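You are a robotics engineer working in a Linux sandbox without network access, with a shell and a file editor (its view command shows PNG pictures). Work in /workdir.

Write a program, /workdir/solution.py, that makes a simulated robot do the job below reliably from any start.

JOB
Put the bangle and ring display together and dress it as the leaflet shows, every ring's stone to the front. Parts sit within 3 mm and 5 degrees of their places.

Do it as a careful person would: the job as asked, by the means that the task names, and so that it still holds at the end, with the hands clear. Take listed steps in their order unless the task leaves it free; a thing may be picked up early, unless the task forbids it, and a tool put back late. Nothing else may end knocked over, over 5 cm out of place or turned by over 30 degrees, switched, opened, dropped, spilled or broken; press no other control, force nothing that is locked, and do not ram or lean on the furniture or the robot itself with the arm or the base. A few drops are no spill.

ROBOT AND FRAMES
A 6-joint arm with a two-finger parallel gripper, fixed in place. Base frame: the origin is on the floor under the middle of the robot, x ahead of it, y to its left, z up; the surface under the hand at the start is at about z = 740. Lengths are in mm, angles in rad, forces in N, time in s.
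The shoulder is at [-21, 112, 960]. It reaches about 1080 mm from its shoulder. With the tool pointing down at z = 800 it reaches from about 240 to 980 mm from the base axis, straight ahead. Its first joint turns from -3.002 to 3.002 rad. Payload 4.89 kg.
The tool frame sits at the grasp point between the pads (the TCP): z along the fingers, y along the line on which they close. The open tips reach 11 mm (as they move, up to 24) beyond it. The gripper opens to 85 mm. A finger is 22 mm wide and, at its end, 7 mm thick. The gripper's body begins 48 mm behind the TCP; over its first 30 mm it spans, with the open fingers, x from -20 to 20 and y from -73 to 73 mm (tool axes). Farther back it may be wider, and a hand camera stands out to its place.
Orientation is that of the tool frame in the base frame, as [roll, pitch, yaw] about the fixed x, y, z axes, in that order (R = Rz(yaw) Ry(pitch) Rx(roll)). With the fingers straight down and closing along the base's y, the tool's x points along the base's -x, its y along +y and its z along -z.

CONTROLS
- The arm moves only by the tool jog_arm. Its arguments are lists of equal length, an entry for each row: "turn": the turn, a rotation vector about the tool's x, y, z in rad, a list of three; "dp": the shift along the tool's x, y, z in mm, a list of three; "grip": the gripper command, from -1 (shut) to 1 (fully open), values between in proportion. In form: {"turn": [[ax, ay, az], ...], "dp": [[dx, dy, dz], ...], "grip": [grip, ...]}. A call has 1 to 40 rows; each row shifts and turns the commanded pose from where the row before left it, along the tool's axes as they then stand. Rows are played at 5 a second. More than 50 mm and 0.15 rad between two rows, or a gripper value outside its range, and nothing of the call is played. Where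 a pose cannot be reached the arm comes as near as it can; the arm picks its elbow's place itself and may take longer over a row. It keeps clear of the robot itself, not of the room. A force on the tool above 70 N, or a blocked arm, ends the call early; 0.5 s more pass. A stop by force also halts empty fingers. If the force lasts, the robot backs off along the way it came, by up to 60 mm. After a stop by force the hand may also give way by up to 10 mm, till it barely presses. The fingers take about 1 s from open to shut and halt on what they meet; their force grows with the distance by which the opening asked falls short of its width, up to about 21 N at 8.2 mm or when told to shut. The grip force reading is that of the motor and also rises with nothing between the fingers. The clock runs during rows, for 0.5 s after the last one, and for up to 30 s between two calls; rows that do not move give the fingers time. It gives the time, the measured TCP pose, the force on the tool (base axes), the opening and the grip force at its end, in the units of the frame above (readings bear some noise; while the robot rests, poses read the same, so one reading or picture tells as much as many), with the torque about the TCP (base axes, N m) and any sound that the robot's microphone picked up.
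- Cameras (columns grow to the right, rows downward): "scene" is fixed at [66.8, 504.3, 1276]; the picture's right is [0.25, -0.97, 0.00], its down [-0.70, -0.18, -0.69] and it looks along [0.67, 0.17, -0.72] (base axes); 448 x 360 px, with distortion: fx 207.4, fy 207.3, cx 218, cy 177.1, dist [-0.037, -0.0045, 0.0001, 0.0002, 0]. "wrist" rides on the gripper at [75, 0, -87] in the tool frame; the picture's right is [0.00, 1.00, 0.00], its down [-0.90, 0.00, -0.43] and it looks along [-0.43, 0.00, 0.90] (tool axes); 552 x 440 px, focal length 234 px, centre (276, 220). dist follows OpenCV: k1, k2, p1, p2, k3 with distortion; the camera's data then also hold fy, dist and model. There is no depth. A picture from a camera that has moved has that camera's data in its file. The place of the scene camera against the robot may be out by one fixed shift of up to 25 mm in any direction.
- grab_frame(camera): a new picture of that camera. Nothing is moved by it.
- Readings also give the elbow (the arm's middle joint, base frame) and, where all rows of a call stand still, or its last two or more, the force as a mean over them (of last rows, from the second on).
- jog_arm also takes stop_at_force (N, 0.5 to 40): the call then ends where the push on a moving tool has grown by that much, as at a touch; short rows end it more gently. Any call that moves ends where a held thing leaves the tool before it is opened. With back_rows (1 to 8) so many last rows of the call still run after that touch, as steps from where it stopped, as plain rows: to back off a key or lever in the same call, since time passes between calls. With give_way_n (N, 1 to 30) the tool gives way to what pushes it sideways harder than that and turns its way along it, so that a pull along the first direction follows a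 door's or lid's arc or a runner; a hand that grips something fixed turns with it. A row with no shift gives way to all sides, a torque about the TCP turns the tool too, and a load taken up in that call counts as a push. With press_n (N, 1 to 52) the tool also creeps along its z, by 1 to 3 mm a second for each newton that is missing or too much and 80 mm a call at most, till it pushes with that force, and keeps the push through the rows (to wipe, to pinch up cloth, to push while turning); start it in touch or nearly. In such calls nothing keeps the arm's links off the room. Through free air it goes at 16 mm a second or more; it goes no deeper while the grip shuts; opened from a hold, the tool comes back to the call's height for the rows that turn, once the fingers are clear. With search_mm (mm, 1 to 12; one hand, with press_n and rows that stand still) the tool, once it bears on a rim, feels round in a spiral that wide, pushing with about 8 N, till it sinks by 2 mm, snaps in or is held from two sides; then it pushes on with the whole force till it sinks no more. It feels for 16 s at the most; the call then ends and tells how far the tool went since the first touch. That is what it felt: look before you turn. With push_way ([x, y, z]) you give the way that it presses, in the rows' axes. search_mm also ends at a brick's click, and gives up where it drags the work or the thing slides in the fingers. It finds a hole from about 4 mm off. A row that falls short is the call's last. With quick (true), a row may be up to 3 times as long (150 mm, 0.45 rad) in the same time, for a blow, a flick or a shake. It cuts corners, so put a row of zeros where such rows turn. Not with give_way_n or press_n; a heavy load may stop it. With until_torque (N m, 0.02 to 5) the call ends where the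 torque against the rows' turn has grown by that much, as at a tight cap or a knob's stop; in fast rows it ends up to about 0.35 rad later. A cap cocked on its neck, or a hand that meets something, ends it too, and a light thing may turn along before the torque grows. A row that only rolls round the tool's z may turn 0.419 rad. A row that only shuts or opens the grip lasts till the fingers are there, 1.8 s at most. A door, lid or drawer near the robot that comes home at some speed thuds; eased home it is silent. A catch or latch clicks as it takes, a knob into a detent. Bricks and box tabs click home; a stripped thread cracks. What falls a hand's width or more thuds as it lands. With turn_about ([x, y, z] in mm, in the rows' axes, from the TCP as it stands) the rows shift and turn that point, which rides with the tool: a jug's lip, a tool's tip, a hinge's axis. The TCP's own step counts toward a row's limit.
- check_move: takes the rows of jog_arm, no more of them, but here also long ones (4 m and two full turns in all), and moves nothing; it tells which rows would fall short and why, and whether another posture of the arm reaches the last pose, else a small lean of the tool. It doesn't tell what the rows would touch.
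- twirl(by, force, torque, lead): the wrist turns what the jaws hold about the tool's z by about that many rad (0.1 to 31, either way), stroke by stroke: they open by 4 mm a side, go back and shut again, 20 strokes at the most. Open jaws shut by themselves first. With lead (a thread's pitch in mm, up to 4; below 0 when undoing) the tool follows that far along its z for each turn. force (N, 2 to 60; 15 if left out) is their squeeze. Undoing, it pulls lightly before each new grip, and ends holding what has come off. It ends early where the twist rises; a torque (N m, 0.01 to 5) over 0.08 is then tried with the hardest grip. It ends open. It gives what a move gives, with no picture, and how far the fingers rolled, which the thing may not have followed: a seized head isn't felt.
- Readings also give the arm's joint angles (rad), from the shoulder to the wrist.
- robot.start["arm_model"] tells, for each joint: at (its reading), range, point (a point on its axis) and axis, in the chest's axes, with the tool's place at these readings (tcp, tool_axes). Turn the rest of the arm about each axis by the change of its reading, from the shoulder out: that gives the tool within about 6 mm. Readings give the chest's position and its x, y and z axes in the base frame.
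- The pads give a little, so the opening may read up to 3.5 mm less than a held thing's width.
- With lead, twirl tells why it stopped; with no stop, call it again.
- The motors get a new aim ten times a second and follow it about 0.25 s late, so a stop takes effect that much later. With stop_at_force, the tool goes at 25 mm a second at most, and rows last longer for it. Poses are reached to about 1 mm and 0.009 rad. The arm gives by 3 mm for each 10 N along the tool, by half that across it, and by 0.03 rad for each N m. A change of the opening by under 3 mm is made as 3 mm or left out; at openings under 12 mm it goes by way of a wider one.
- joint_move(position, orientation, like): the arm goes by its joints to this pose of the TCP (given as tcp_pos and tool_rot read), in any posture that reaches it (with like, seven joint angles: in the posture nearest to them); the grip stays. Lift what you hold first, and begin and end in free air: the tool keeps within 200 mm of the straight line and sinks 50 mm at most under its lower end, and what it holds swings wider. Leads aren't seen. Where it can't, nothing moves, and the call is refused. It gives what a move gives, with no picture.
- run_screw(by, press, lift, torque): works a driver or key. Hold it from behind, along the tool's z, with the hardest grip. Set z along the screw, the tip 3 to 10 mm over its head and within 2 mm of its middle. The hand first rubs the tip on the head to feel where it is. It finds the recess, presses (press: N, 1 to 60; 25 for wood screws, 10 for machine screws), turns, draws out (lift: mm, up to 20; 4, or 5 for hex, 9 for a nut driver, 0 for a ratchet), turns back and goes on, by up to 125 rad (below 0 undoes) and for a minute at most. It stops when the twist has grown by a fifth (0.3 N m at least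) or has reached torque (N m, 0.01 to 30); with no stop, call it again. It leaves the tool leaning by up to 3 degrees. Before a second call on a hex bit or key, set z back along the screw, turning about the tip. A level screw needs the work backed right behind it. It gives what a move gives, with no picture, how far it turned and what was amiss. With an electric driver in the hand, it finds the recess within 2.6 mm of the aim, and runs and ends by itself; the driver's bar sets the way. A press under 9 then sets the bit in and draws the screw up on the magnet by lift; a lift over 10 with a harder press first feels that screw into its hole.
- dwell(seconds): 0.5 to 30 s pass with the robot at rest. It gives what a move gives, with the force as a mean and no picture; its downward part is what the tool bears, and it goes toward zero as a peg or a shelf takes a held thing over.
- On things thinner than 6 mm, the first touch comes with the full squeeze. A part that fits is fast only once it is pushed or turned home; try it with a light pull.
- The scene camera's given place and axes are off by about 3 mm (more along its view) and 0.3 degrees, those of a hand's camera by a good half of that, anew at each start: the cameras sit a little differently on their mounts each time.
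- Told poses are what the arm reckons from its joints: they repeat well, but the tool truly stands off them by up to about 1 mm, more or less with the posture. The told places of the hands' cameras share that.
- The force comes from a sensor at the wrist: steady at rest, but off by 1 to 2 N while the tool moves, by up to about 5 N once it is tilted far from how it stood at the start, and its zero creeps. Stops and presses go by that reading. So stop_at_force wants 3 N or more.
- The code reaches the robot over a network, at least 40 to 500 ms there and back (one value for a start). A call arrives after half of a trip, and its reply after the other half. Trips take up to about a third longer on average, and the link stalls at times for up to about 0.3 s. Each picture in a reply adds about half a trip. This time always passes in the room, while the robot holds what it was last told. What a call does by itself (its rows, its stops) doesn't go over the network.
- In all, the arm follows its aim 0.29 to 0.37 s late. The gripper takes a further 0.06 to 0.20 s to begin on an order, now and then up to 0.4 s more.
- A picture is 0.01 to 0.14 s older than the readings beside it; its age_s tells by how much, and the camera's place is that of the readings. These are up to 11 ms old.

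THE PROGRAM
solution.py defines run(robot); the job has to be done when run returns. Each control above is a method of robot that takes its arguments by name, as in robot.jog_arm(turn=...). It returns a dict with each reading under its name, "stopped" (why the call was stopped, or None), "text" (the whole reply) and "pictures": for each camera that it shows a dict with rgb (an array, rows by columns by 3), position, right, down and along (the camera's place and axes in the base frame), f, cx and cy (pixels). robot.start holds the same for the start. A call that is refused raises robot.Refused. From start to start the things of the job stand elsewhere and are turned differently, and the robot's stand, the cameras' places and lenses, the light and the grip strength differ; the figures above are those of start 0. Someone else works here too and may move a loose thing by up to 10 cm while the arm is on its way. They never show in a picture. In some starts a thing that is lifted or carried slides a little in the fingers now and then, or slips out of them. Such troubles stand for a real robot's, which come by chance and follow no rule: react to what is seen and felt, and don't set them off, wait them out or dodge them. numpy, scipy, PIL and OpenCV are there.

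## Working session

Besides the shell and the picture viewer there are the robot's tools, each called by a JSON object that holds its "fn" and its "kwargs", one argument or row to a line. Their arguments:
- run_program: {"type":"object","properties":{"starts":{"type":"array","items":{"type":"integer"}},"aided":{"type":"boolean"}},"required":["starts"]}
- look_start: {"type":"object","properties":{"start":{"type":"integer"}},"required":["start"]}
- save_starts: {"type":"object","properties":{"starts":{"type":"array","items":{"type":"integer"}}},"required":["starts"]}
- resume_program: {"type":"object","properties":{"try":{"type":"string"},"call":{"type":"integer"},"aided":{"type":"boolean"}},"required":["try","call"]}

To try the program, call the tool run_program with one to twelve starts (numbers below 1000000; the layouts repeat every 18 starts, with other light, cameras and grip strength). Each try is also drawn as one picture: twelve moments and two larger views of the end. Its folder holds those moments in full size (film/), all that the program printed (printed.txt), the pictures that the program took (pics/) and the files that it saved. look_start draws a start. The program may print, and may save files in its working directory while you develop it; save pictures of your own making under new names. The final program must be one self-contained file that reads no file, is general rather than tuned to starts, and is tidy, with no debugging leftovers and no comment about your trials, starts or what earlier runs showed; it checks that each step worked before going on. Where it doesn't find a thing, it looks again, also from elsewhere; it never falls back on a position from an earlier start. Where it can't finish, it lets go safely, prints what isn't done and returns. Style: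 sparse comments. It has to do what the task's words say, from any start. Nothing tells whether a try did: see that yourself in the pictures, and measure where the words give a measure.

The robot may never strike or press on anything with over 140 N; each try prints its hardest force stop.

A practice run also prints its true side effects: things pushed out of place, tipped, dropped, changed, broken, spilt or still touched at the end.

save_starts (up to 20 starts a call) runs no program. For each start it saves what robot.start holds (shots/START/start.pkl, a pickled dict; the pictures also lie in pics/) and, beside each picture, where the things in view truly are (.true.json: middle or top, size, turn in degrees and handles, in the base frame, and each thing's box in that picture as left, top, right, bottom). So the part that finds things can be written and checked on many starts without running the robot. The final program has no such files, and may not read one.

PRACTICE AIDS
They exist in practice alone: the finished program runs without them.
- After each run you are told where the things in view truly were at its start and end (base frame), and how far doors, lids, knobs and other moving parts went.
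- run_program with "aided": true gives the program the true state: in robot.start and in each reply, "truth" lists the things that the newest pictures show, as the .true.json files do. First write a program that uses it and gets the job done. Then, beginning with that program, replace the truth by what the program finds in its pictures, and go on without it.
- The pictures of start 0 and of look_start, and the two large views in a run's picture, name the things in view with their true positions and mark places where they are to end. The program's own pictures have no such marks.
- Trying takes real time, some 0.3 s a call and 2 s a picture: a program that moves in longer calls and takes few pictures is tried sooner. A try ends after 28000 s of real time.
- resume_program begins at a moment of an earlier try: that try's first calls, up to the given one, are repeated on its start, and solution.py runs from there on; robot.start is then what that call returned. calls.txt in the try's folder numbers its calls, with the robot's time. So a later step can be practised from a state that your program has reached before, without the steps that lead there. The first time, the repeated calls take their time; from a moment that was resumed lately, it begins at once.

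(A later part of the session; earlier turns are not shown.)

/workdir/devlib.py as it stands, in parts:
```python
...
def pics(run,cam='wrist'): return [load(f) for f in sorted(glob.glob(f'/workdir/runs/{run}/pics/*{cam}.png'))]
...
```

View /workdir/v/a.png

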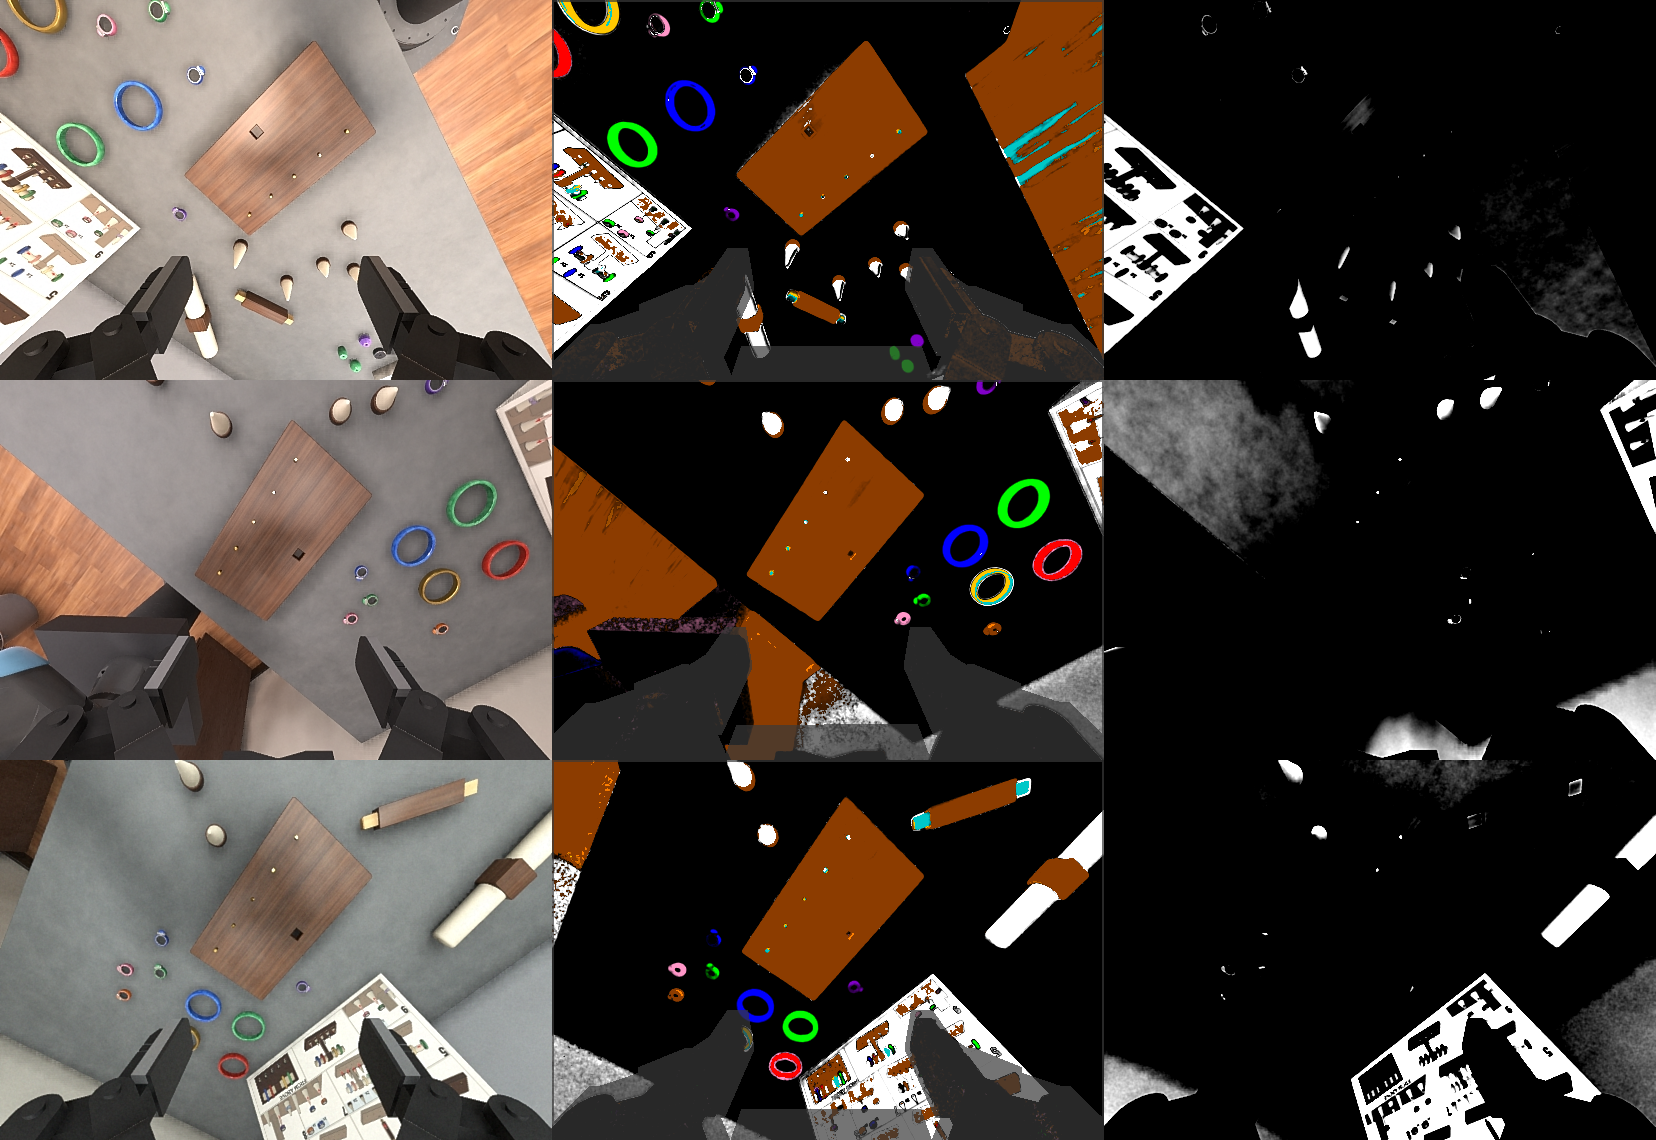

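```bash
cd /workdir; ls; wc -l src/*.py; cat src/a_geom.py src/b_parts.py
```

```text
base.py
devlib.py
h_survey.py
mont.py
pics
rect.py
runs
shots
solution.py
src
start0
t_col.py
t_hand.py
t_kin.py
t_v1.py
util.py
v
  180 src/a_geom.py
   64 src/b_parts.py
  243 src/c_arm.py
  245 src/d_vision.py
  732 total
"""Builds the bangle and ring display and dresses it as its leaflet shows."""
import itertools
from functools import lru_cache

import cv2
import numpy as np
from scipy.spatial.transform import Rotation

TABLE = 740.0
X, Y, Z = np.eye(3)


class Trouble(Exception):
    """A step did not work out."""


# ---------------------------------------------------------------- geometry

def unit(v):
    return np.asarray(v, float) / np.linalg.norm(v)


def pose(p=(0, 0, 0), R=None):
    T = np.eye(4)
    T[:3, 3] = p
    if R is not None:
        T[:3, :3] = R
    return T


def shift(x=0.0, y=0.0, z=0.0):
    return pose((x, y, z))


def spin(axis, degrees):
    return pose(R=cv2.Rodrigues(np.asarray(axis, float) * np.radians(degrees))[0])


def inv(T):
    return pose(-T[:3, :3].T @ T[:3, 3], T[:3, :3].T)


def apply(T, P):
    return np.asarray(P, float) @ T[:3, :3].T + T[:3, 3]


def rotvec(R):
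    return Rotation.from_matrix(R[:3, :3]).as_rotvec()


def angle(a, b):
    return np.degrees(np.arccos(np.clip(unit(a) @ unit(b), -1, 1)))


def heading(v):
    return np.degrees(np.arctan2(v[1], v[0]))


def flat(x, y, yaw, z=0.0):
    return shift(x, y, TABLE + z) @ spin(Z, yaw)


def blend(A, B, t):
    turn = Rotation.from_rotvec(t * rotvec(inv(A) @ B)).as_matrix()
    return pose(A[:3, 3] + t * (B[:3, 3] - A[:3, 3]), A[:3, :3] @ turn)


def circle(radius, z, n=32):
    a = np.arange(n) * 2 * np.pi / n
    return np.stack([radius * np.cos(a), radius * np.sin(a), np.full(n, float(z))], 1)


class Box:
    def __init__(self, size, at=None, colour=None):
        self.half = np.array(size, float) / 2
        self.at = np.eye(4) if at is None else at
        self.colour = colour
        self.corners = np.array(list(itertools.product((-1, 1), repeat=3))) * self.half
        self.reach = np.linalg.norm(self.half)

    def distance(self, P):
        d = np.abs(P) - self.half
        return np.linalg.norm(np.maximum(d, 0), axis=-1) + np.minimum(d.max(-1), 0)

    def skin(self, step):
        axes = [np.linspace(-h, h, int(np.ceil(2 * h / step)) + 1) for h in self.half]
        P = np.stack(np.meshgrid(*axes), -1).reshape(-1, 3)
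        return P[self.distance(P) > -1e-6]


class Round:
    """A cylinder, cone or tube along z, with radius low at its foot and high at its top."""

    def __init__(self, low, high, length, at=None, colour=None, bore=0.0):
        self.low, self.high, self.h, self.bore = low, high, length / 2, bore
        self.at = np.eye(4) if at is None else at
        self.colour = colour
        self.corners = np.vstack([circle(low, -self.h), circle(high, self.h)])
        self.reach = np.hypot(max(low, high), self.h)

    def radius(self, z):
        return self.low + (self.high - self.low) * np.clip(z / (2 * self.h) + 0.5, 0, 1)

    def distance(self, P):
        r = np.hypot(P[..., 0], P[..., 1])
        side = r - self.radius(P[..., 2])
        if self.bore:
            side = np.maximum(side, self.bore - r)
        end = np.abs(P[..., 2]) - self.h
        outside = np.hypot(np.maximum(side, 0), np.maximum(end, 0))
        return outside + np.minimum(np.maximum(side, end), 0)

    def skin(self, step):
        levels = np.linspace(-self.h, self.h, int(np.ceil(2 * self.h / step)) + 1)
        hoops = [(self.radius(z), z) for z in levels]
        for z in (-self.h, self.h):
            hoops += [(r, z) for r in np.arange(self.bore, self.radius(z), step)]
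        return np.vstack([circle(r, z, int(2 * np.pi * r / step) + 3) for r, z in hoops])


def skin(solids, step):
    return np.vstack([apply(s.at, s.skin(step)) for s in solids])


def placed(solids, T):
    return [(s, T @ s.at) for s in solids]


def distance(solids, P, far=60.0):
    """Distance of each point from the nearest of the placed solids, capped at far."""
    d = np.full(len(P), far)
    low, high = P.min(0), P.max(0)
    for s, T in solids:
        c = T[:3, 3]
        if np.linalg.norm(np.maximum(np.maximum(low - c, c - high), 0)) < s.reach + far:
            d = np.minimum(d, s.distance((P - c) @ T[:3, :3]))
    return d


# ---------------------------------------------------------------- the hand

def tip(width):
    """How far the finger tips reach beyond the TCP."""
    return float(np.interp(width, (0, 21, 30, 47, 60, 74, 85), (24, 24, 23.4, 21.3, 18.6, 15, 11)))


def link(a, b, depth, thickness):
    """A finger link between two (y, z) points."""
    a, b = np.array([0, *a]), np.array([0, *b])
    along = unit(b - a)
    at = pose((a + b) / 2, np.array([X, np.cross(along, X), along]).T)
    return Box((depth, thickness, np.linalg.norm(b - a) + thickness * 0.7), at)


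@lru_cache(None)
def hand(width):
    y, z = width / 2, tip(width)
    knee = (53 + 0.14 * width, -58 - 0.32 * width)
    finger = [Box((22, 7, 38), shift(0, y + 3.5, z - 19)),
              link((y + 7, z - 19), (y + 24, z - 50), 14, 9),
              link((y + 7, z - 40), (y + 24, z - 51), 27, 12),
              link((y + 8, z - 44), (13, -78), 39, 13),
              link((y + 25, z - 51), knee, 27, 13),
              link((31, -84), knee, 20, 13)]
    mirrored = [Box(2 * s.half, spin(Z, 180) @ s.at) for s in finger]
    return finger + mirrored + [Box((40, 44, 14), shift(z=-55)),
                                Box((40, 76, 20), shift(z=-70)),
                                Round(39, 39, 88, shift(z=-126)),
                                Box((26, 40, 44), shift(-46, 0, -97)),
                                Box((44, 14, 14), shift(54, 0, -109) @ spin(Y, -25.5)),
                                Box((28, 40, 26), shift(80, 0, -97) @ spin(Y, -25.5))]


@lru_cache(None)
def hand_skin(width):
    """Points on the hand, and the room that each should be given."""
    solids = hand(width)
    room = [0, 1, 2, 2, 3, 3] * 2 + [2, 3, 4, 5, 5, 6]
    points = [skin([s], 6 + 1.5 * r) for s, r in zip(solids, room)]
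    return np.vstack(points), np.concatenate([np.full(len(p), r) for p, r in zip(points, room)])


# ---------------------------------------------------------------- the kit
# Board axes: x along the row of pins, y towards the socket, so the front is -y.

BOARD_TOP, PIN_HEIGHT, PIN_Y, SOCKET_Y = 30.0, 13.0, -48.0, 50.0
PIN_X = (-112.0, -56.0, 0.0, 56.0, 112.0)
POST_BODY, TENON, BLOCK, BAR_HALF, BAR_RADIUS = 120.0, 22.0, 46.0, 128.0, 22.0
BANGLE_RADIUS, BANGLE_BORE, BANGLE_WIDTH = 37.0, 30.0, 15.0
CONE_FOOT, CONE_LOW, CONE_HIGH = 14.0, 13.0, 2.5
RING_RADIUS, RING_BORE, RING_HEIGHT = 11.5, 9.0, 9.0
CONE_HEIGHTS = {'short': 52.0, 'medium': 68.0, 'tall': 84.0}

# What the leaflet shows, in its order: places along the bar, and the pins from the left.
BANGLE_STEPS = ({'gilt': -54.0, 'red': 54.0}, {'green': -97.0, 'blue': 97.0})
CONE_ROW = ('short', 'medium', 'tall', 'medium', 'short')
RING_ROW = ('orange', 'blue', 'purple', 'green', 'pink')


@lru_cache(None)
def shape(kind, variant=None):
    if kind == 'board':
        pins = [Round(2.5, 2.5, PIN_HEIGHT, shift(x, PIN_Y, BOARD_TOP + PIN_HEIGHT / 2)) for x in PIN_X]
        return [Box((300, 170, BOARD_TOP), shift(z=BOARD_TOP / 2), 'wood')] + pins
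    if kind == 'post':
        tenons = [Box((16, 16, TENON), shift(z=s * (POST_BODY + TENON) / 2), 'beech') for s in (-1, 1)]
        return [Box((28, 28, POST_BODY), None, 'wood')] + tenons
    if kind == 'bar':
        arm = BAR_HALF - BLOCK / 2
        arms = [Round(BAR_RADIUS, BAR_RADIUS, arm, shift(s * (BAR_HALF - arm / 2)) @ spin(Y, 90), 'cream')
                for s in (-1, 1)]
        return [Box((BLOCK,) * 3, None, 'wood')] + arms
    if kind == 'bangle':
        return [Round(BANGLE_RADIUS, BANGLE_RADIUS, BANGLE_WIDTH, None, variant, BANGLE_BORE)]
    if kind == 'cone':
        h = CONE_HEIGHTS[variant]
        return [Round(15, 15, CONE_FOOT, shift(z=CONE_FOOT / 2), 'wood'),
                Round(CONE_LOW, CONE_HIGH, h - CONE_FOOT, shift(z=(h + CONE_FOOT) / 2), 'cream')]
    if kind == 'ring':
        return [Round(RING_RADIUS, RING_RADIUS, RING_HEIGHT, None, variant, RING_BORE),
                Box((13.5, 3.5, 9), shift(y=-12.3)),
                Round(5, 3, 5, shift(y=-16.5) @ spin(X, 90), variant)]
    if kind == 'leaflet':
        return [Box((423, 2, 303), spin(X, -29.6) @ shift(0, 1, 151.5), 'paper'),
                Box((423, 165, 2), shift(0, 82.5, 1))]
    raise ValueError(kind)


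class Part:
    def __init__(self, kind, variant=None, T=None):
        self.kind, self.variant, self.T = kind, variant, T
        self.shape = shape(kind, variant)
        self.fitted = False

    def __str__(self):
        return f'{self.variant} {self.kind}' if self.variant else self.kind

    def solids(self, T=None):
        return placed(self.shape, self.T if T is None else T)


@lru_cache(None)
def part_skin(kind, variant):
    return skin(shape(kind, variant), 5 if kind in ('ring', 'cone') else 8)
```

```bash
cd /workdir; cat src/c_arm.py src/d_vision.py; cat devlib.py h_survey.py util.py
```

```text
# ---------------------------------------------------------------- the arm

class Linkage:
    """Kinematics of the six joints, elbow up and wrist unflipped."""

    def __init__(self, start):
        model = start['arm_model']
        self.joints = [i for i, (low, high) in enumerate(model['range']) if high > low]
        self.low, self.high = np.array(model['range'])[self.joints].T
        P, axes = (np.array(model[key])[self.joints] for key in ('point', 'axis'))
        self.base = P[0] + start['chest position']
        self.upper, self.fore = (np.linalg.norm(np.cross(P[i + 1] - P[i], axes[1])) for i in (1, 2))
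        self.side = (P[4] - P[0]) @ axes[1]
        self.wrist = abs((P[5] - P[3]) @ axes[4])
        self.length = abs((model['tcp'] - P[4]) @ axes[5])

    def chain(self, q):
        e = np.array([np.cos(q[0]), np.sin(q[0]), 0])
        n = np.array([-e[1], e[0], 0])
        elbow = self.base + self.upper * (e * np.sin(q[1]) + Z * np.cos(q[1]))
        knuckle = elbow + self.fore * (e * np.sin(q[1] + q[2]) + Z * np.cos(q[1] + q[2]))
        rise = q[3] - q[1] - q[2]
        u = e * np.cos(rise) + Z * np.sin(rise)
        z = (e * np.sin(rise) - Z * np.cos(rise)) * np.sin(q[4]) + n * np.cos(q[4])
        return n, u, z, elbow, knuckle, knuckle + self.side * n + self.wrist * u

    def forward(self, q):
        _, u, z, _, _, wrist = self.chain(q)
        x = -u * np.cos(q[5]) - np.cross(z, u) * np.sin(q[5])
        return pose(wrist + self.length * z, np.array([x, np.cross(z, x), z]).T)

    def inverse(self, T, spare=0.06):
        x, z = T[:3, 0], T[:3, 2]
        w = T[:3, 3] - self.length * z - self.base
        r = np.hypot(w[0], w[1])
        if r < self.side + 40:
            return None
        pan = np.arctan2(w[1], w[0]) - np.arcsin(self.side / r)
        e = np.array([np.cos(pan), np.sin(pan), 0])
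        n = np.array([-e[1], e[0], 0])
        if abs(z @ n) > 0.95:
            return None
        u = unit(np.cross(z, n))
        a, b = (w - self.wrist * u) @ e, (w - self.wrist * u)[2]
        c = (a * a + b * b - self.upper ** 2 - self.fore ** 2) / (2 * self.upper * self.fore)
        if abs(c) > 1 or u @ e < -0.3:
            return None
        elbow = np.arccos(c)
        lift = np.arctan2(a, b) - np.arctan2(self.fore * np.sin(elbow), self.upper + self.fore * c)
        q = np.array([pan, lift, elbow, lift + elbow + np.arctan2(u[2], u @ e), np.arccos(z @ n),
                      np.arctan2(-x @ np.cross(z, u), -x @ u)])
        return q if np.all((q > self.low + spare) & (q < self.high - spare)) else None

    def spheres(self, q):
        """Centres and radii that cover the upper arm and forearm, and the wrist."""
        n, u, z, elbow, knuckle, wrist = self.chain(q)

        def string(*runs):
            P = [np.linspace(a, b, count) for a, b, count, _ in runs]
            return np.vstack(P), np.concatenate([np.full(count, r) for _, _, count, r in runs])

        corner = knuckle + self.side * n
        inner = string((self.base - 150 * Z, self.base + 20 * Z, 4, 75),
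                       (self.base + 138 * n, elbow + 138 * n, 11, 62),
                       (elbow - 20 * n, elbow + 138 * n, 4, 62))
        forearm = string((elbow, knuckle, 13, 46))
        outer = string((knuckle - 25 * n, corner, 6, 47), (corner - 25 * u, wrist, 5, 47),
                       (wrist - 25 * z, wrist + 70 * z, 4, 44))
        return inner, forearm, outer


class Arm:
    """Moves the robot and keeps its latest readings."""

    def __init__(self, robot):
        self.robot = robot
        self.links = Linkage(robot.start)
        self.read(robot.start)
        self.aim = self.T
        self.grip = 1.0

    def read(self, reply):
        self.reply = reply
        self.T = pose(reply['tcp_pos'], Rotation.from_euler('xyz', reply['tool_rot']).as_matrix())
        self.q = np.array(reply['joint angles'])[self.links.joints]
        self.width = reply['width']
        self.force = np.array(reply['force'])
        return reply['stopped']

    def follow(self, poses, **options):
        """Plays one row for each pose; returns why it stopped, or None."""
        for i in range(0, len(poses), 40):
            chunk = poses[i:i + 40]
            steps = [inv(a) @ b for a, b in zip([self.aim] + chunk, chunk)]
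            stopped = self.read(self.robot.jog_arm(turn=[rotvec(s).tolist() for s in steps],
                                                   dp=[s[:3, 3].tolist() for s in steps],
                                                   grip=[self.grip] * len(steps), **options))
            off = np.linalg.norm(self.T[:3, 3] - chunk[-1][:3, 3])
            if stopped or 'press_n' in options or off > 4:
                self.aim = self.T
            else:
                self.aim = blend(chunk[-1], self.T, 0.3)
            if stopped:
                return stopped
        return None

    def line(self, T, step=25.0, rest=1, **options):
        D = inv(self.aim) @ T
        n = int(max(np.linalg.norm(D[:3, 3]) / step, np.linalg.norm(rotvec(D)) / 0.1)) + 1
        return self.follow([blend(self.aim, T, (i + 1) / n) for i in range(n)] + [T] * rest, **options)

    def run_path(self, path, T):
        """Follows a joint path that ends at the pose T, easing in and out of each corner."""
        poses = []
        for a, b in zip(path, path[1:]):
            probe = [self.links.forward(a + (b - a) * t) for t in np.linspace(0, 1, 13)]
            steps = [inv(A) @ B for A, B in zip(probe, probe[1:])]
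            rate = max(max(np.linalg.norm(s[:3, 3]) / 44, np.linalg.norm(rotvec(s)) / 0.13) for s in steps)
            n = int(12 * rate) + 3
            speed = np.minimum(np.minimum(np.arange(1, n + 1), np.arange(n, 0, -1)), 2.0)
            poses += [self.links.forward(a + (b - a) * t) for t in np.cumsum(speed) / speed.sum()]
        return self.follow(poses[:-1] + [T, T])

    def jaws(self, opening):
        self.grip = float(np.clip(opening / 42.5 - 1, -1, 1))
        return self.follow([self.aim] * 2)


# ---------------------------------------------------------------- room and routes

class Room:
    """What stands where, and how the arm gets round it."""

    def __init__(self, links):
        self.links = links
        self.parts = []
        self.fixed = placed([Box((390, 380, 200), shift(-5, 0, links.base[2] - 260))], np.eye(4))

    def solids(self, without=()):
        return self.fixed + [s for p in self.parts if p not in without and p.T is not None for s in p.solids()]

    def gap(self, T, width, solids, load=None, load_solids=None, q=None):
        """Least clearance of arm, hand and load at the tool pose T: from things, and from the table."""
        q = self.links.inverse(T) if q is None else q
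        if q is None:
            return -99.0, -99.0
        points, room = hand_skin(int(round(width)))
        P = apply(T, points)
        things, table = (distance(solids, P) - room).min(), (P[:, 2] - room).min() - TABLE
        if load is not None:
            L = apply(T, load)
            things = min(things, distance(solids if load_solids is None else load_solids, L).min())
            P = np.vstack([P[::5], L[::3]])
        else:
            P = P[::5]
        inner, forearm, outer = self.links.spheres(q)
        C, r = (np.concatenate(v) for v in zip(inner, forearm, outer))
        things = min(things, (distance(solids, C[4:], 130.0) - r[4:]).min() - 4)
        table = min(table, (C[4:, 2] - r[4:]).min() - TABLE - 12)
        for A, spare, (B, radii) in ((P, 12, inner), (P, 8, forearm), (outer[0], 60, inner)):
            apart = np.linalg.norm(A[:, None] - B, axis=2) - radii
            things = min(things, apart.min() - spare)
        return things, table

    def passable(self, a, b, need, width, solids, load):
        A, B = self.links.forward(a), self.links.forward(b)
        turn = np.abs(b - a)
        n = int((np.linalg.norm(A[:3, 3] - B[:3, 3]) + 130 * turn[3:].sum() + 150 * turn[:3].sum()) / 22) + 2
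        for t in sorted(np.arange(1, n) / n, key=lambda t: (t * n) % 4):
            q = a + (b - a) * t
            T = self.links.forward(q)
            things, table = self.gap(T, width, solids, load, q=q)
            if load is not None:
                table = min(table, apply(T, load)[:, 2].min() - TABLE)
            if min(things, table) < need(T):
                return False
        return True

    def raised(self, q, height):
        T = shift(z=height) @ self.links.forward(q)
        inward = unit((self.links.base - T[:3, 3]) * (1, 1, 0))
        for pull in range(0, 240, 20):
            r = self.links.inverse(pose(inward * pull) @ T, 0.0)
            if r is not None and r[2] > min(q[2], 0.45) and abs(r[5] - q[5]) < 1.5:
                return r
        return q

    def route(self, start, goal, width, load=None, without=(), margin=22.0):
        """A joint path with room to spare, as low as will do, or None."""
        solids = self.solids(without)
        ends = []
        for q in (start, goal):
            T = self.links.forward(q)
            gap = min(self.gap(T, width, solids, load, q=q))
            if load is not None:
                gap = min(gap, apply(T, load)[:, 2].min() - TABLE)
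            ends.append((T[:3, 3], gap))

        def need(T):
            return min(margin, *(0.7 * min(gap, margin) - 1.5 + 0.12 * np.linalg.norm(T[:3, 3] - p)
                                 for p, gap in ends))

        known = {}

        def works(path):
            for a, b in zip(path, path[1:]):
                key = a.tobytes() + b.tobytes()
                if key not in known:
                    known[key] = self.passable(a, b, need, width, solids, load)
                if not known[key]:
                    return False
            return True

        def tidy(path):
            return [q for i, q in enumerate(path) if i == 0 or np.abs(q - path[i - 1]).max() > 1e-6]

        z0, z1 = ends[0][0][2], ends[1][0][2]
        if works([start, goal]):
            return [start, goal]
        levels = TABLE + np.array([70, 110, 160, 220, 290, 360])
        for level in levels:
            path = tidy([start, self.raised(start, max(level - z0, 0)), self.raised(goal, max(level - z1, 0)), goal])
            if works(path):
                return path
        random = np.random.default_rng(0)

        def nearby(q):
            T = self.links.forward(q)
            T = pose(random.normal(0, 60, 3) + (0, 0, 70) - T[:3, 2] * random.uniform(0, 90)) @ T
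            r = self.links.inverse(T @ spin(unit(random.normal(size=3)), random.uniform(0, 25)))
            return r if r is not None and abs(r[5] - q[5]) < 1.5 else q

        for _ in range(150):
            a, b = nearby(start), nearby(goal)
            if works([start, a]) and works([b, goal]):
                for level in levels[1::2]:
                    middle = [self.raised(q, max(level - self.links.forward(q)[2, 3], 0)) for q in (a, b)]
                    path = tidy([start, a, *middle, b, goal])
                    if works(path):
                        return path
        return None


# ---------------------------------------------------------------- pictures

# Hue and its half range in the plane of (log R/G, log B/G), and the strengths where a colour begins and is sure.
COLOURS = {'wood': (-33, 22, 0.08, 0.17), 'beech': (-75, 32, 0.12, 0.22), 'gilt': (-72, 20, 0.2, 0.42),
           'red': (-8, 16, 0.35, 0.65), 'green': (-152, 35, 0.06, 0.3), 'blue': (120, 30, 0.08, 0.35),
           'orange': (-41, 20, 0.15, 0.55), 'purple': (66, 27, 0.07, 0.3), 'pink': (14, 27, 0.07, 0.22),
           'cream': (-62, 30, 0.04, 0.085)}


def ramp(v, low, high):
    return np.clip((v - low) / (high - low), 0, 1)


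def sample(image, uv):
    rows = uv.reshape(-1, 1, 2).astype(np.float32)
    parts = [cv2.remap(image, rows[i:i + 30000], None, cv2.INTER_LINEAR, borderMode=cv2.BORDER_CONSTANT)
             for i in range(0, len(rows), 30000)]
    return np.concatenate(parts).reshape(uv.shape[:-1] + image.shape[2:])


def table_grey(pictures):
    """The commonest near-neutral colour, which is the table's."""
    rgb = np.vstack([cv2.blur(p['rgb'], (5, 5))[::4, ::4].reshape(-1, 3) for p in pictures]) + 4.0
    rgb = rgb[(rgb[:, 1] > 0.6 * np.percentile(rgb[:, 1], 60)) & (rgb.max(1) < 250)]
    tint = np.log(rgb[:, [0, 2]] / rgb[:, [1]])
    centre = np.zeros(2)
    for radius in (0.2, 0.12, 0.08, 0.05, 0.04):
        near = np.linalg.norm(tint - centre, axis=1) < radius
        if near.any():
            centre, grey = np.median(tint[near], axis=0), np.median(rgb[near, 1])
    return grey * np.exp([centre[0], 0, centre[1]])


class View:
    """One picture with its camera; the hand is masked out of the wrist camera's."""

    def __init__(self, picture, grey, tool=None, width=None):
        self.f, self.centre = picture['f'], np.array([picture['cx'], picture['cy']])
        rgb = picture['rgb']
        if picture.get('dist') is not None:
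            K = np.array([[self.f, 0, self.centre[0]], [0, self.f, self.centre[1]], [0, 0, 1]])
            lens = K.copy()
            lens[1, 1] = picture.get('fy', self.f)
            rgb = cv2.undistort(rgb, lens, np.array(picture['dist'], float), None, K)
        self.rgb = rgb.astype(np.float32)
        axes = Rotation.from_matrix(np.array([picture[k] for k in ('right', 'down', 'along')]).T)
        self.told = self.camera = pose(picture['position'], axes.as_matrix())
        self.tool, self.width = tool, width
        level = np.log((cv2.GaussianBlur(self.rgb, (0, 0), 0.6) + 4) / grey.astype(np.float32))
        a, b = level[..., 0] - level[..., 1], level[..., 2] - level[..., 1]
        self.light, self.strength, self.hue = level.mean(2), np.hypot(a, b), np.degrees(np.arctan2(b, a))
        self.maps = {}
        self.open = np.zeros(rgb.shape[:2], np.float32)
        self.open[2:-2, 2:-2] = 1
        if tool is not None:
            self.open *= 1 - self.cover(placed(hand(int(round(width)))[:-2], tool), 3)

    def pixels(self, Q):
        return Q[..., :2] / np.maximum(Q[..., 2:], 1.0) * self.f + self.centre

    def project(self, P):
        Q = apply(inv(self.camera), P)
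        return np.where(Q[..., 2:] > 20, self.pixels(Q), -99.0)

    def on_level(self, uv, z):
        uv = np.asarray(uv, float)
        rays = np.concatenate([(uv - self.centre) / self.f, np.ones(uv.shape[:-1] + (1,))], -1) @ self.camera[:3, :3].T
        return self.camera[:3, 3] + rays * (z - self.camera[2, 3]) / np.minimum(rays[..., 2:], -1e-3)

    def cover(self, solids, grow=0):
        mask = np.zeros(self.rgb.shape[:2], np.uint8)
        for s, T in solids:
            Q = apply(inv(self.camera) @ T, s.corners)
            if Q[:, 2].min() < 10:
                Q = apply(inv(self.camera) @ T, s.skin(s.reach / 8))
                Q = Q[Q[:, 2] > 10]
            if len(Q) > 2:
                cv2.fillConvexPoly(mask, cv2.convexHull(np.round(self.pixels(Q)).astype(np.int32)), 1)
        return cv2.dilate(mask, np.ones((2 * grow + 1,) * 2, np.uint8))

    def colour(self, name):
        """How surely each pixel shows the named material."""
        if name not in self.maps:
            light, strength = self.light, self.strength
            if name == 'black':
                sure = ramp(-light, 0.2, 0.55)
            elif name == 'paper':
                sure = ramp(light, 0.15, 0.33) * ramp(-strength, -0.3, -0.18)
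            else:
                hue, spread, low, high = COLOURS[name]
                off = np.abs((self.hue - hue + 180) % 360 - 180)
                sure = ramp(-off, -spread, -0.6 * spread) * ramp(strength, low, high)
                if name == 'wood':
                    sure *= ramp(-light, -0.4, -0.2) * ramp(-strength, -0.9, -0.65)
                elif name == 'beech':
                    sure *= ramp(light, -0.45, -0.15)
                elif name == 'cream':
                    sure = np.maximum(sure * ramp(light, -0.55, -0.3), np.maximum(
                        ramp(light, 0.35, 0.5), ramp(self.rgb.min(2), 225, 245))) * ramp(-strength, -0.27, -0.2)
            self.maps[name] = sure.astype(np.float32)
        return self.maps[name]


# ---------------------------------------------------------------- fitting shapes to pictures

def rim(view, points, C, spacing):
    """Points along the outline of a convex cloud as the view sees it, with their outward normals."""
    uv = view.pixels(apply(C, points))
    order = cv2.convexHull(uv.astype(np.float32), returnPoints=False)[:, 0]
    a, b = order, np.roll(order, -1)
    edge = uv[b] - uv[a]
    length = np.linalg.norm(edge, axis=1) + 1e-9
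    ends = np.cumsum(length)
    at = np.linspace(0, ends[-1], int(np.clip(ends[-1] / spacing, 12, 240)), endpoint=False) + 1e-6
    i = np.searchsorted(ends, at).clip(0, len(ends) - 1)
    t = (1 - (ends[i] - at) / length[i])[:, None]
    normal = edge[i][:, ::-1] * (1, -1) / length[i, None]
    normal *= np.sign(np.sum(normal * (uv[a[i]] - uv.mean(0)), axis=1))[:, None]
    return points[a[i]] * (1 - t) + points[b[i]] * t, normal


def outline(view, solids, C, others=(), masked=True):
    """Visible outline points of a shape whose pose in the camera's frame is C, solid by solid."""
    found = []
    for s in solids:
        corners = apply(s.at, s.corners)
        if s.colour is None or apply(C, corners)[:, 2].min() < 15:
            continue
        P, N = rim(view, corners, C, 2.5)
        if getattr(s, 'bore', 0) > 15:
            hoops = [apply(s.at, circle(s.bore, z)) for z in (-s.h, s.h)]
            for own, other in (hoops, hoops[::-1]):
                H, M = rim(view, own, C, 2.5)
                fence = view.pixels(apply(C, other)).astype(np.float32)
                inside = [cv2.pointPolygonTest(fence, tuple(uv), False) >= 0 for uv in view.pixels(apply(C, H))]
                P, N = np.vstack([P, H[inside]]), np.vstack([N, -M[inside]])
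        uv = view.pixels(apply(C, P))
        keep = np.all((uv > 3) & (uv < np.array(view.open.shape[::-1]) - 4), axis=1)
        if masked:
            keep &= sample(view.open, uv) > 0.99
        P, N = P[keep], N[keep]
        if len(P):
            W = apply(view.camera @ C, P)
            towards = view.camera[:3, 3] - W
            towards /= np.linalg.norm(towards, axis=1)[:, None]
            steps = np.cumsum(np.linspace(1.0, 12.0, 36))
            rays = (W[:, None] + towards[:, None] * steps[:, None]).reshape(-1, 3)
            near = placed([o for o in solids if o is not s], view.camera @ C) + list(others)
            clear = distance(near, rays, 1.0).reshape(len(P), -1).min(1) > -0.25
            if clear.any():
                found.append((s, P[clear], N[clear]))
    return found


def edges(view, colour, uv, normal, radius):
    """How far along each normal the material ends, and how clearly."""
    t = np.arange(-radius - 3, radius + 3.01, 0.5)
    at = uv[:, None] + normal[:, None] * t[:, None]
    along = normal[:, None, ::-1] * (0.7, -0.7)
    rgb = (sample(view.rgb, at + along) + sample(view.rgb, at - along)) / 2
    sure = sample(view.colour(colour), at)
    n = len(t) - 12
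    inner = sum(sure[:, k:k + n] for k in (1, 2, 3, 4)) / 4
    outer = sum(sure[:, k:k + n] for k in (8, 9, 10, 11)) / 4
    step = np.linalg.norm(rgb[:, 2:] - rgb[:, :-2], axis=2)
    middle = step[:, 5:5 + n]
    peak = (middle >= step[:, 4:4 + n]) & (middle >= step[:, 6:6 + n])
    clarity = np.maximum(inner - outer, 0) + 0.1 * inner
    merit = peak * clarity * np.sqrt(middle) * np.exp(-0.5 * (t[6:-6] / (radius + 0.5)) ** 2)
    row, best = np.arange(len(uv)), merit.argmax(1)
    left, top, right = (step[row, best + k] for k in (4, 5, 6))
    fine = np.clip(0.25 * (right - left) / np.maximum(2 * top - left - right, 1e-6), -0.25, 0.25)
    return t[6 + best] + fine, np.minimum(1.6 * clarity[row, best], 1) * ramp(top, 2, 10) * (merit[row, best] > 0)


def solve(sightings, spread, radii, others=()):
    """Finds the parameters x that lay the outlines of sightings(x) on their edges.

    sightings(x) lists (view, solids, pose in the camera's frame, masked); spread is the prior on x.
    """
    spread = np.array(spread, float)
    free = np.flatnonzero(spread)
    x = np.zeros(len(spread))
    for radius in radii:
        marks = []
        for i, (view, solids, C, masked) in enumerate(sightings(x)):
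            for s, P, N in outline(view, solids, C, others, masked):
                uv = view.pixels(apply(C, P))
                offset, weight = edges(view, s.colour, uv, N, radius)
                marks.append((i, P, N, np.sum(uv * N, axis=1) + offset, weight))
        if not marks:
            break
        weight = np.concatenate([m[4] for m in marks])

        def misses(x):
            seen = sightings(x)
            return np.concatenate([np.sum(seen[i][0].pixels(apply(seen[i][2], P)) * N, axis=1) - goal
                                   for i, P, N, goal, _ in marks])

        r = misses(x)
        J = np.stack([(misses(x + 0.01 * np.eye(len(x))[k]) - r) / 0.01 for k in free], 1)
        dx = np.zeros(len(free))
        for scale in (radius, radius / 2, radius / 4, radius / 4):
            w = weight / (1 + ((r + J @ dx) / max(scale, 0.6)) ** 2) ** 2
            prior = 1 / spread[free] ** 2
            dx = -np.linalg.solve(J.T @ (J * w[:, None]) + np.diag(prior), J.T @ (w * r) + prior * x[free])
        x[free] += dx
    return x


def nudge(x):
    """The pose for three shifts in mm and three turns in degrees."""
    return pose(x[:3], cv2.Rodrigues(np.radians(x[3:6]))[0])


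ON_TABLE = (30, 30, 0, 0, 0, 25)


def refine(solids, T, views, spread=ON_TABLE, frame=None, radii=(6, 4, 3, 2, 2), others=()):
    """The pose near T that fits the views best; it moves along and about the axes of frame."""
    frame = pose(T[:3, 3]) if frame is None else frame
    rest = inv(frame) @ T
    eyes = [inv(v.camera) @ frame for v in views]

    def sightings(x):
        moved = nudge(x) @ rest
        return [(v, solids, eye @ moved, True) for v, eye in zip(views, eyes)]

    return frame @ nudge(solve(sightings, spread, radii, others)) @ rest


def support(solids, T, views, others=(), slack=1.2):
    """The share of the visible outline that lies on a fitting edge, and the number of points judged."""
    votes = {}
    for view in views:
        C = inv(view.camera) @ T
        for s, P, N in outline(view, solids, C, others):
            offset, weight = edges(view, s.colour, view.pixels(apply(C, P)), N, 2)
            votes.setdefault(s.colour, []).append(weight * ramp(-np.abs(offset), -slack - 0.6, -slack + 0.4))
    if not votes:
        return 0.0, 0
    votes = [np.concatenate(v) for v in votes.values()]
    return float(np.average([v.mean() for v in votes], weights=[len(v) ** 0.5 for v in votes])), sum(map(len, votes))
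from util import *
import glob,re,os,time
for f in sorted(glob.glob('/workdir/src/*.py')): exec(compile(open(f).read(),f,'exec'))
NAMES={'jade':'green','gilt':'gilt','carnelian':'red','lapis':'blue'}
def true_part(t):
    n=t['name'];c=t['centre'];y=t['yaw']
    if n=='display board': return Part('board',None,flat(c[0],c[1],y))
    if n=='square post': return Part('post',None,flat(c[0],c[1],y,14)@spin(X,90))
    if n=='bangle bar': return Part('bar',None,flat(c[0],c[1],y,23))
    if n.endswith(' bangle'): return Part('bangle',NAMES[n.split()[0]],flat(c[0],c[1],y,7.5))
    if n.endswith('cone'): return Part('cone',n.split()[0],flat(c[0],c[1],y))
    if n.endswith('enamel ring'): return Part('ring',n.split()[0],flat(c[0],c[1],y,4.5)@shift(y=3.9))
def true_parts(s): return [p for p in map(true_part,truth(s%18)) if p]
def pics(run,cam='wrist'): return [load(f) for f in sorted(glob.glob(f'/workdir/runs/{run}/pics/*{cam}.png'))]
MOUNT=pose((75,0,-87),Rotation.from_matrix(np.array([[0,1,0],[-0.9026,0,-0.4305],[-0.4305,0,0.9026]]).T).as_matrix())
def views_of(ps,width=85,grey=None,mount=None):
    grey=table_grey(ps[:5]) if grey is None else grey
    out=[]
    for p in ps:
        C=pose(p['position'],Rotation.from_matrix(np.array([p['right'],p['down'],p['along']]).T).as_matrix())
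        out.append(View(p,grey,C@inv(MOUNT if mount is None else mount),width))
    return out
def mount_of(s):
    d=start(s);p=d['pictures']['wrist']
    return inv(pose(d['tcp_pos'],Rotation.from_euler('xyz',d['tool_rot']).as_matrix()))@pose(p['position'],Rotation.from_matrix(np.array([p['right'],p['down'],p['along']]).T).as_matrix())
def draw(view,items,k=3,others=(),masked=True):
    im=cv2.resize(view.rgb[:,:,::-1].astype(np.uint8),None,fx=k,fy=k,interpolation=cv2.INTER_CUBIC)
    for solids,T in items:
        C=inv(view.camera)@T
        for s,P,N in outline(view,solids,C,others,masked):
            uv=view.pixels(apply(C,P)); o,w=edges(view,s.colour,uv,N,2)
            for q,oo,ww in zip(uv,o,w):
                cv2.circle(im,tuple(np.round((q+.5)*k-.5).astype(int).tolist()),1,(0,255,0) if ww>.4 and abs(oo)<1.2 else (0,0,255),-1 if k>2 else 0)
    return im

def downward(x,y,z,yaw,tilt=0):
    return shift(x,y,z)@spin(Z,yaw)@spin(X,180)@spin(Y,tilt)
def run(robot):
    A=Arm(robot); R=Room(A.links)
    tr=robot.start['truth']
    b=[t for t in tr if t['name']=='display board'][0]['centre']
    az=heading(np.array(b)-A.links.base)
    def go(T):
        q=A.links.inverse(T)
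        if q is None: print('no ik'); return
        s=A.run_path(R.route(A.q,q,85),T)
        if s: print(s)
        robot.grab_frame(camera='wrist')
    for y in (-135,-45,45,135): go(downward(b[0],b[1],1100,az+180+y))
    for y,t in ((135,-10),(45,20),(-45,-20),(-135,10)):
        go(downward(b[0],b[1],770,az+180+y,t)@shift(-40,0,-150))
import pickle, json, numpy as np, cv2
def ray(p,u,v):
    if p.get('dist') is not None:
        K=np.array([[p['f'],0,p['cx']],[0,p.get('fy',p['f']),p['cy']],[0,0,1.]])
        x,y=cv2.undistortPoints(np.array([[[u,v]]],float),K,np.array(p['dist'],float))[0,0]
    else: x,y=(u-p['cx'])/p['f'],(v-p['cy'])/p['f']
    return np.array(p['right'])*x+np.array(p['down'])*y+np.array(p['along'])
def onz(p,u,v,z=740):
    r=ray(p,u,v); o=np.array(p['position']); return o+r*(z-o[2])/r[2]
def load(path):
    p=json.load(open(path.replace('.png','.json')))
    for k in ('position','right','down','along'): p[k]=np.array(p[k])
    p['rgb']=cv2.imread(path)[:,:,::-1].copy()
    return p
def start(s): return pickle.load(open(f'/workdir/shots/{s}/start.pkl','rb'))
def truth(s):
    T={}
    for c in ['scene','wrist']:
        for t in json.load(open(f'/workdir/shots/{s}/pics/000_{c}.true.json'))['things']:
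            T[(t['name'],tuple(t['centre']))]=t
    return list(T.values())
def proj(p,P):
    P=np.asarray(P,float)-p['position'];z=P@p['along']
    return np.stack([P@p['right']/z*p['f']+p['cx'],P@p['down']/z*p['f']+p['cy']],-1)
def ortho(p,c,yaw,z,w,h,s,grid=10):
    a,b=np.meshgrid(np.arange(-w/2,w/2,1/s),np.arange(h/2,-h/2,-1/s))
    y=np.radians(yaw)
    P=np.stack([c[0]+a*np.cos(y)-b*np.sin(y),c[1]+a*np.sin(y)+b*np.cos(y),a*0+z],-1)
    uv=proj(p,P).astype('f')
    im=cv2.remap(p['rgb'],uv[...,0],uv[...,1],cv2.INTER_CUBIC)[:,:,::-1].copy()
    if grid:
        for x in np.arange(-(w//2//grid)*grid,w/2,grid):
            for yy in np.arange(-(h//2//grid)*grid,h/2,grid):
                cv2.circle(im,(int(round((x+w/2)*s)),int(round((h/2-yy)*s))),1,(0,255,255) if x==0 or yy==0 else (255,0,255),-1)
    return im
```

View /workdir/start0/pics/000_scene.png

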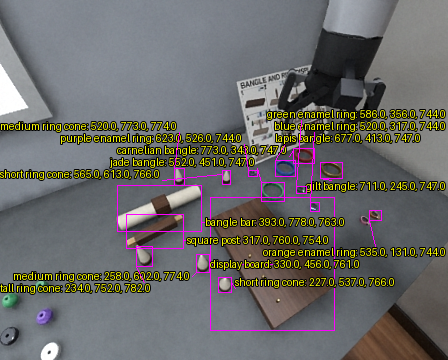

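```bash
cd /workdir; ls runs runs/007_start0 runs/007_start0/pics; nproc; free -g; python -c "
from devlib import *
ims=[]
for s in (0,4,5,7,10,12,13,17):
    ps=pics(f'007_start{s}')
    ims.append(np.hstack([cv2.resize(p['rgb'][:,:,::-1],None,fx=.7,fy=.7,interpolation=cv2.INTER_AREA) for p in ps[:5]]))
cv2.imwrite('v/m.png',np.vstack(ims[:4]))
"
```

```text
runs:
002_start1
003_start0
004_start0
005_start2
006_start0
007_start0
007_start10
007_start12
007_start13
007_start17
007_start4
007_start5
007_start7

runs/007_start0:
calls.txt
film
film.png
pics
printed.txt
solution.py

runs/007_start0/pics:
000_scene.json
000_scene.png
000_wrist.json
000_wrist.png
002_wrist.json
002_wrist.png
005_wrist.json
005_wrist.png
007_wrist.json
007_wrist.png
010_wrist.json
010_wrist.png
012_wrist.json
012_wrist.png
015_wrist.json
015_wrist.png
017_wrist.json
017_wrist.png
020_wrist.json
020_wrist.png
2
               total        used        free      shared  buff/cache   available
Mem:               3           0           3           0           0           3
Swap:              0           0           0
```

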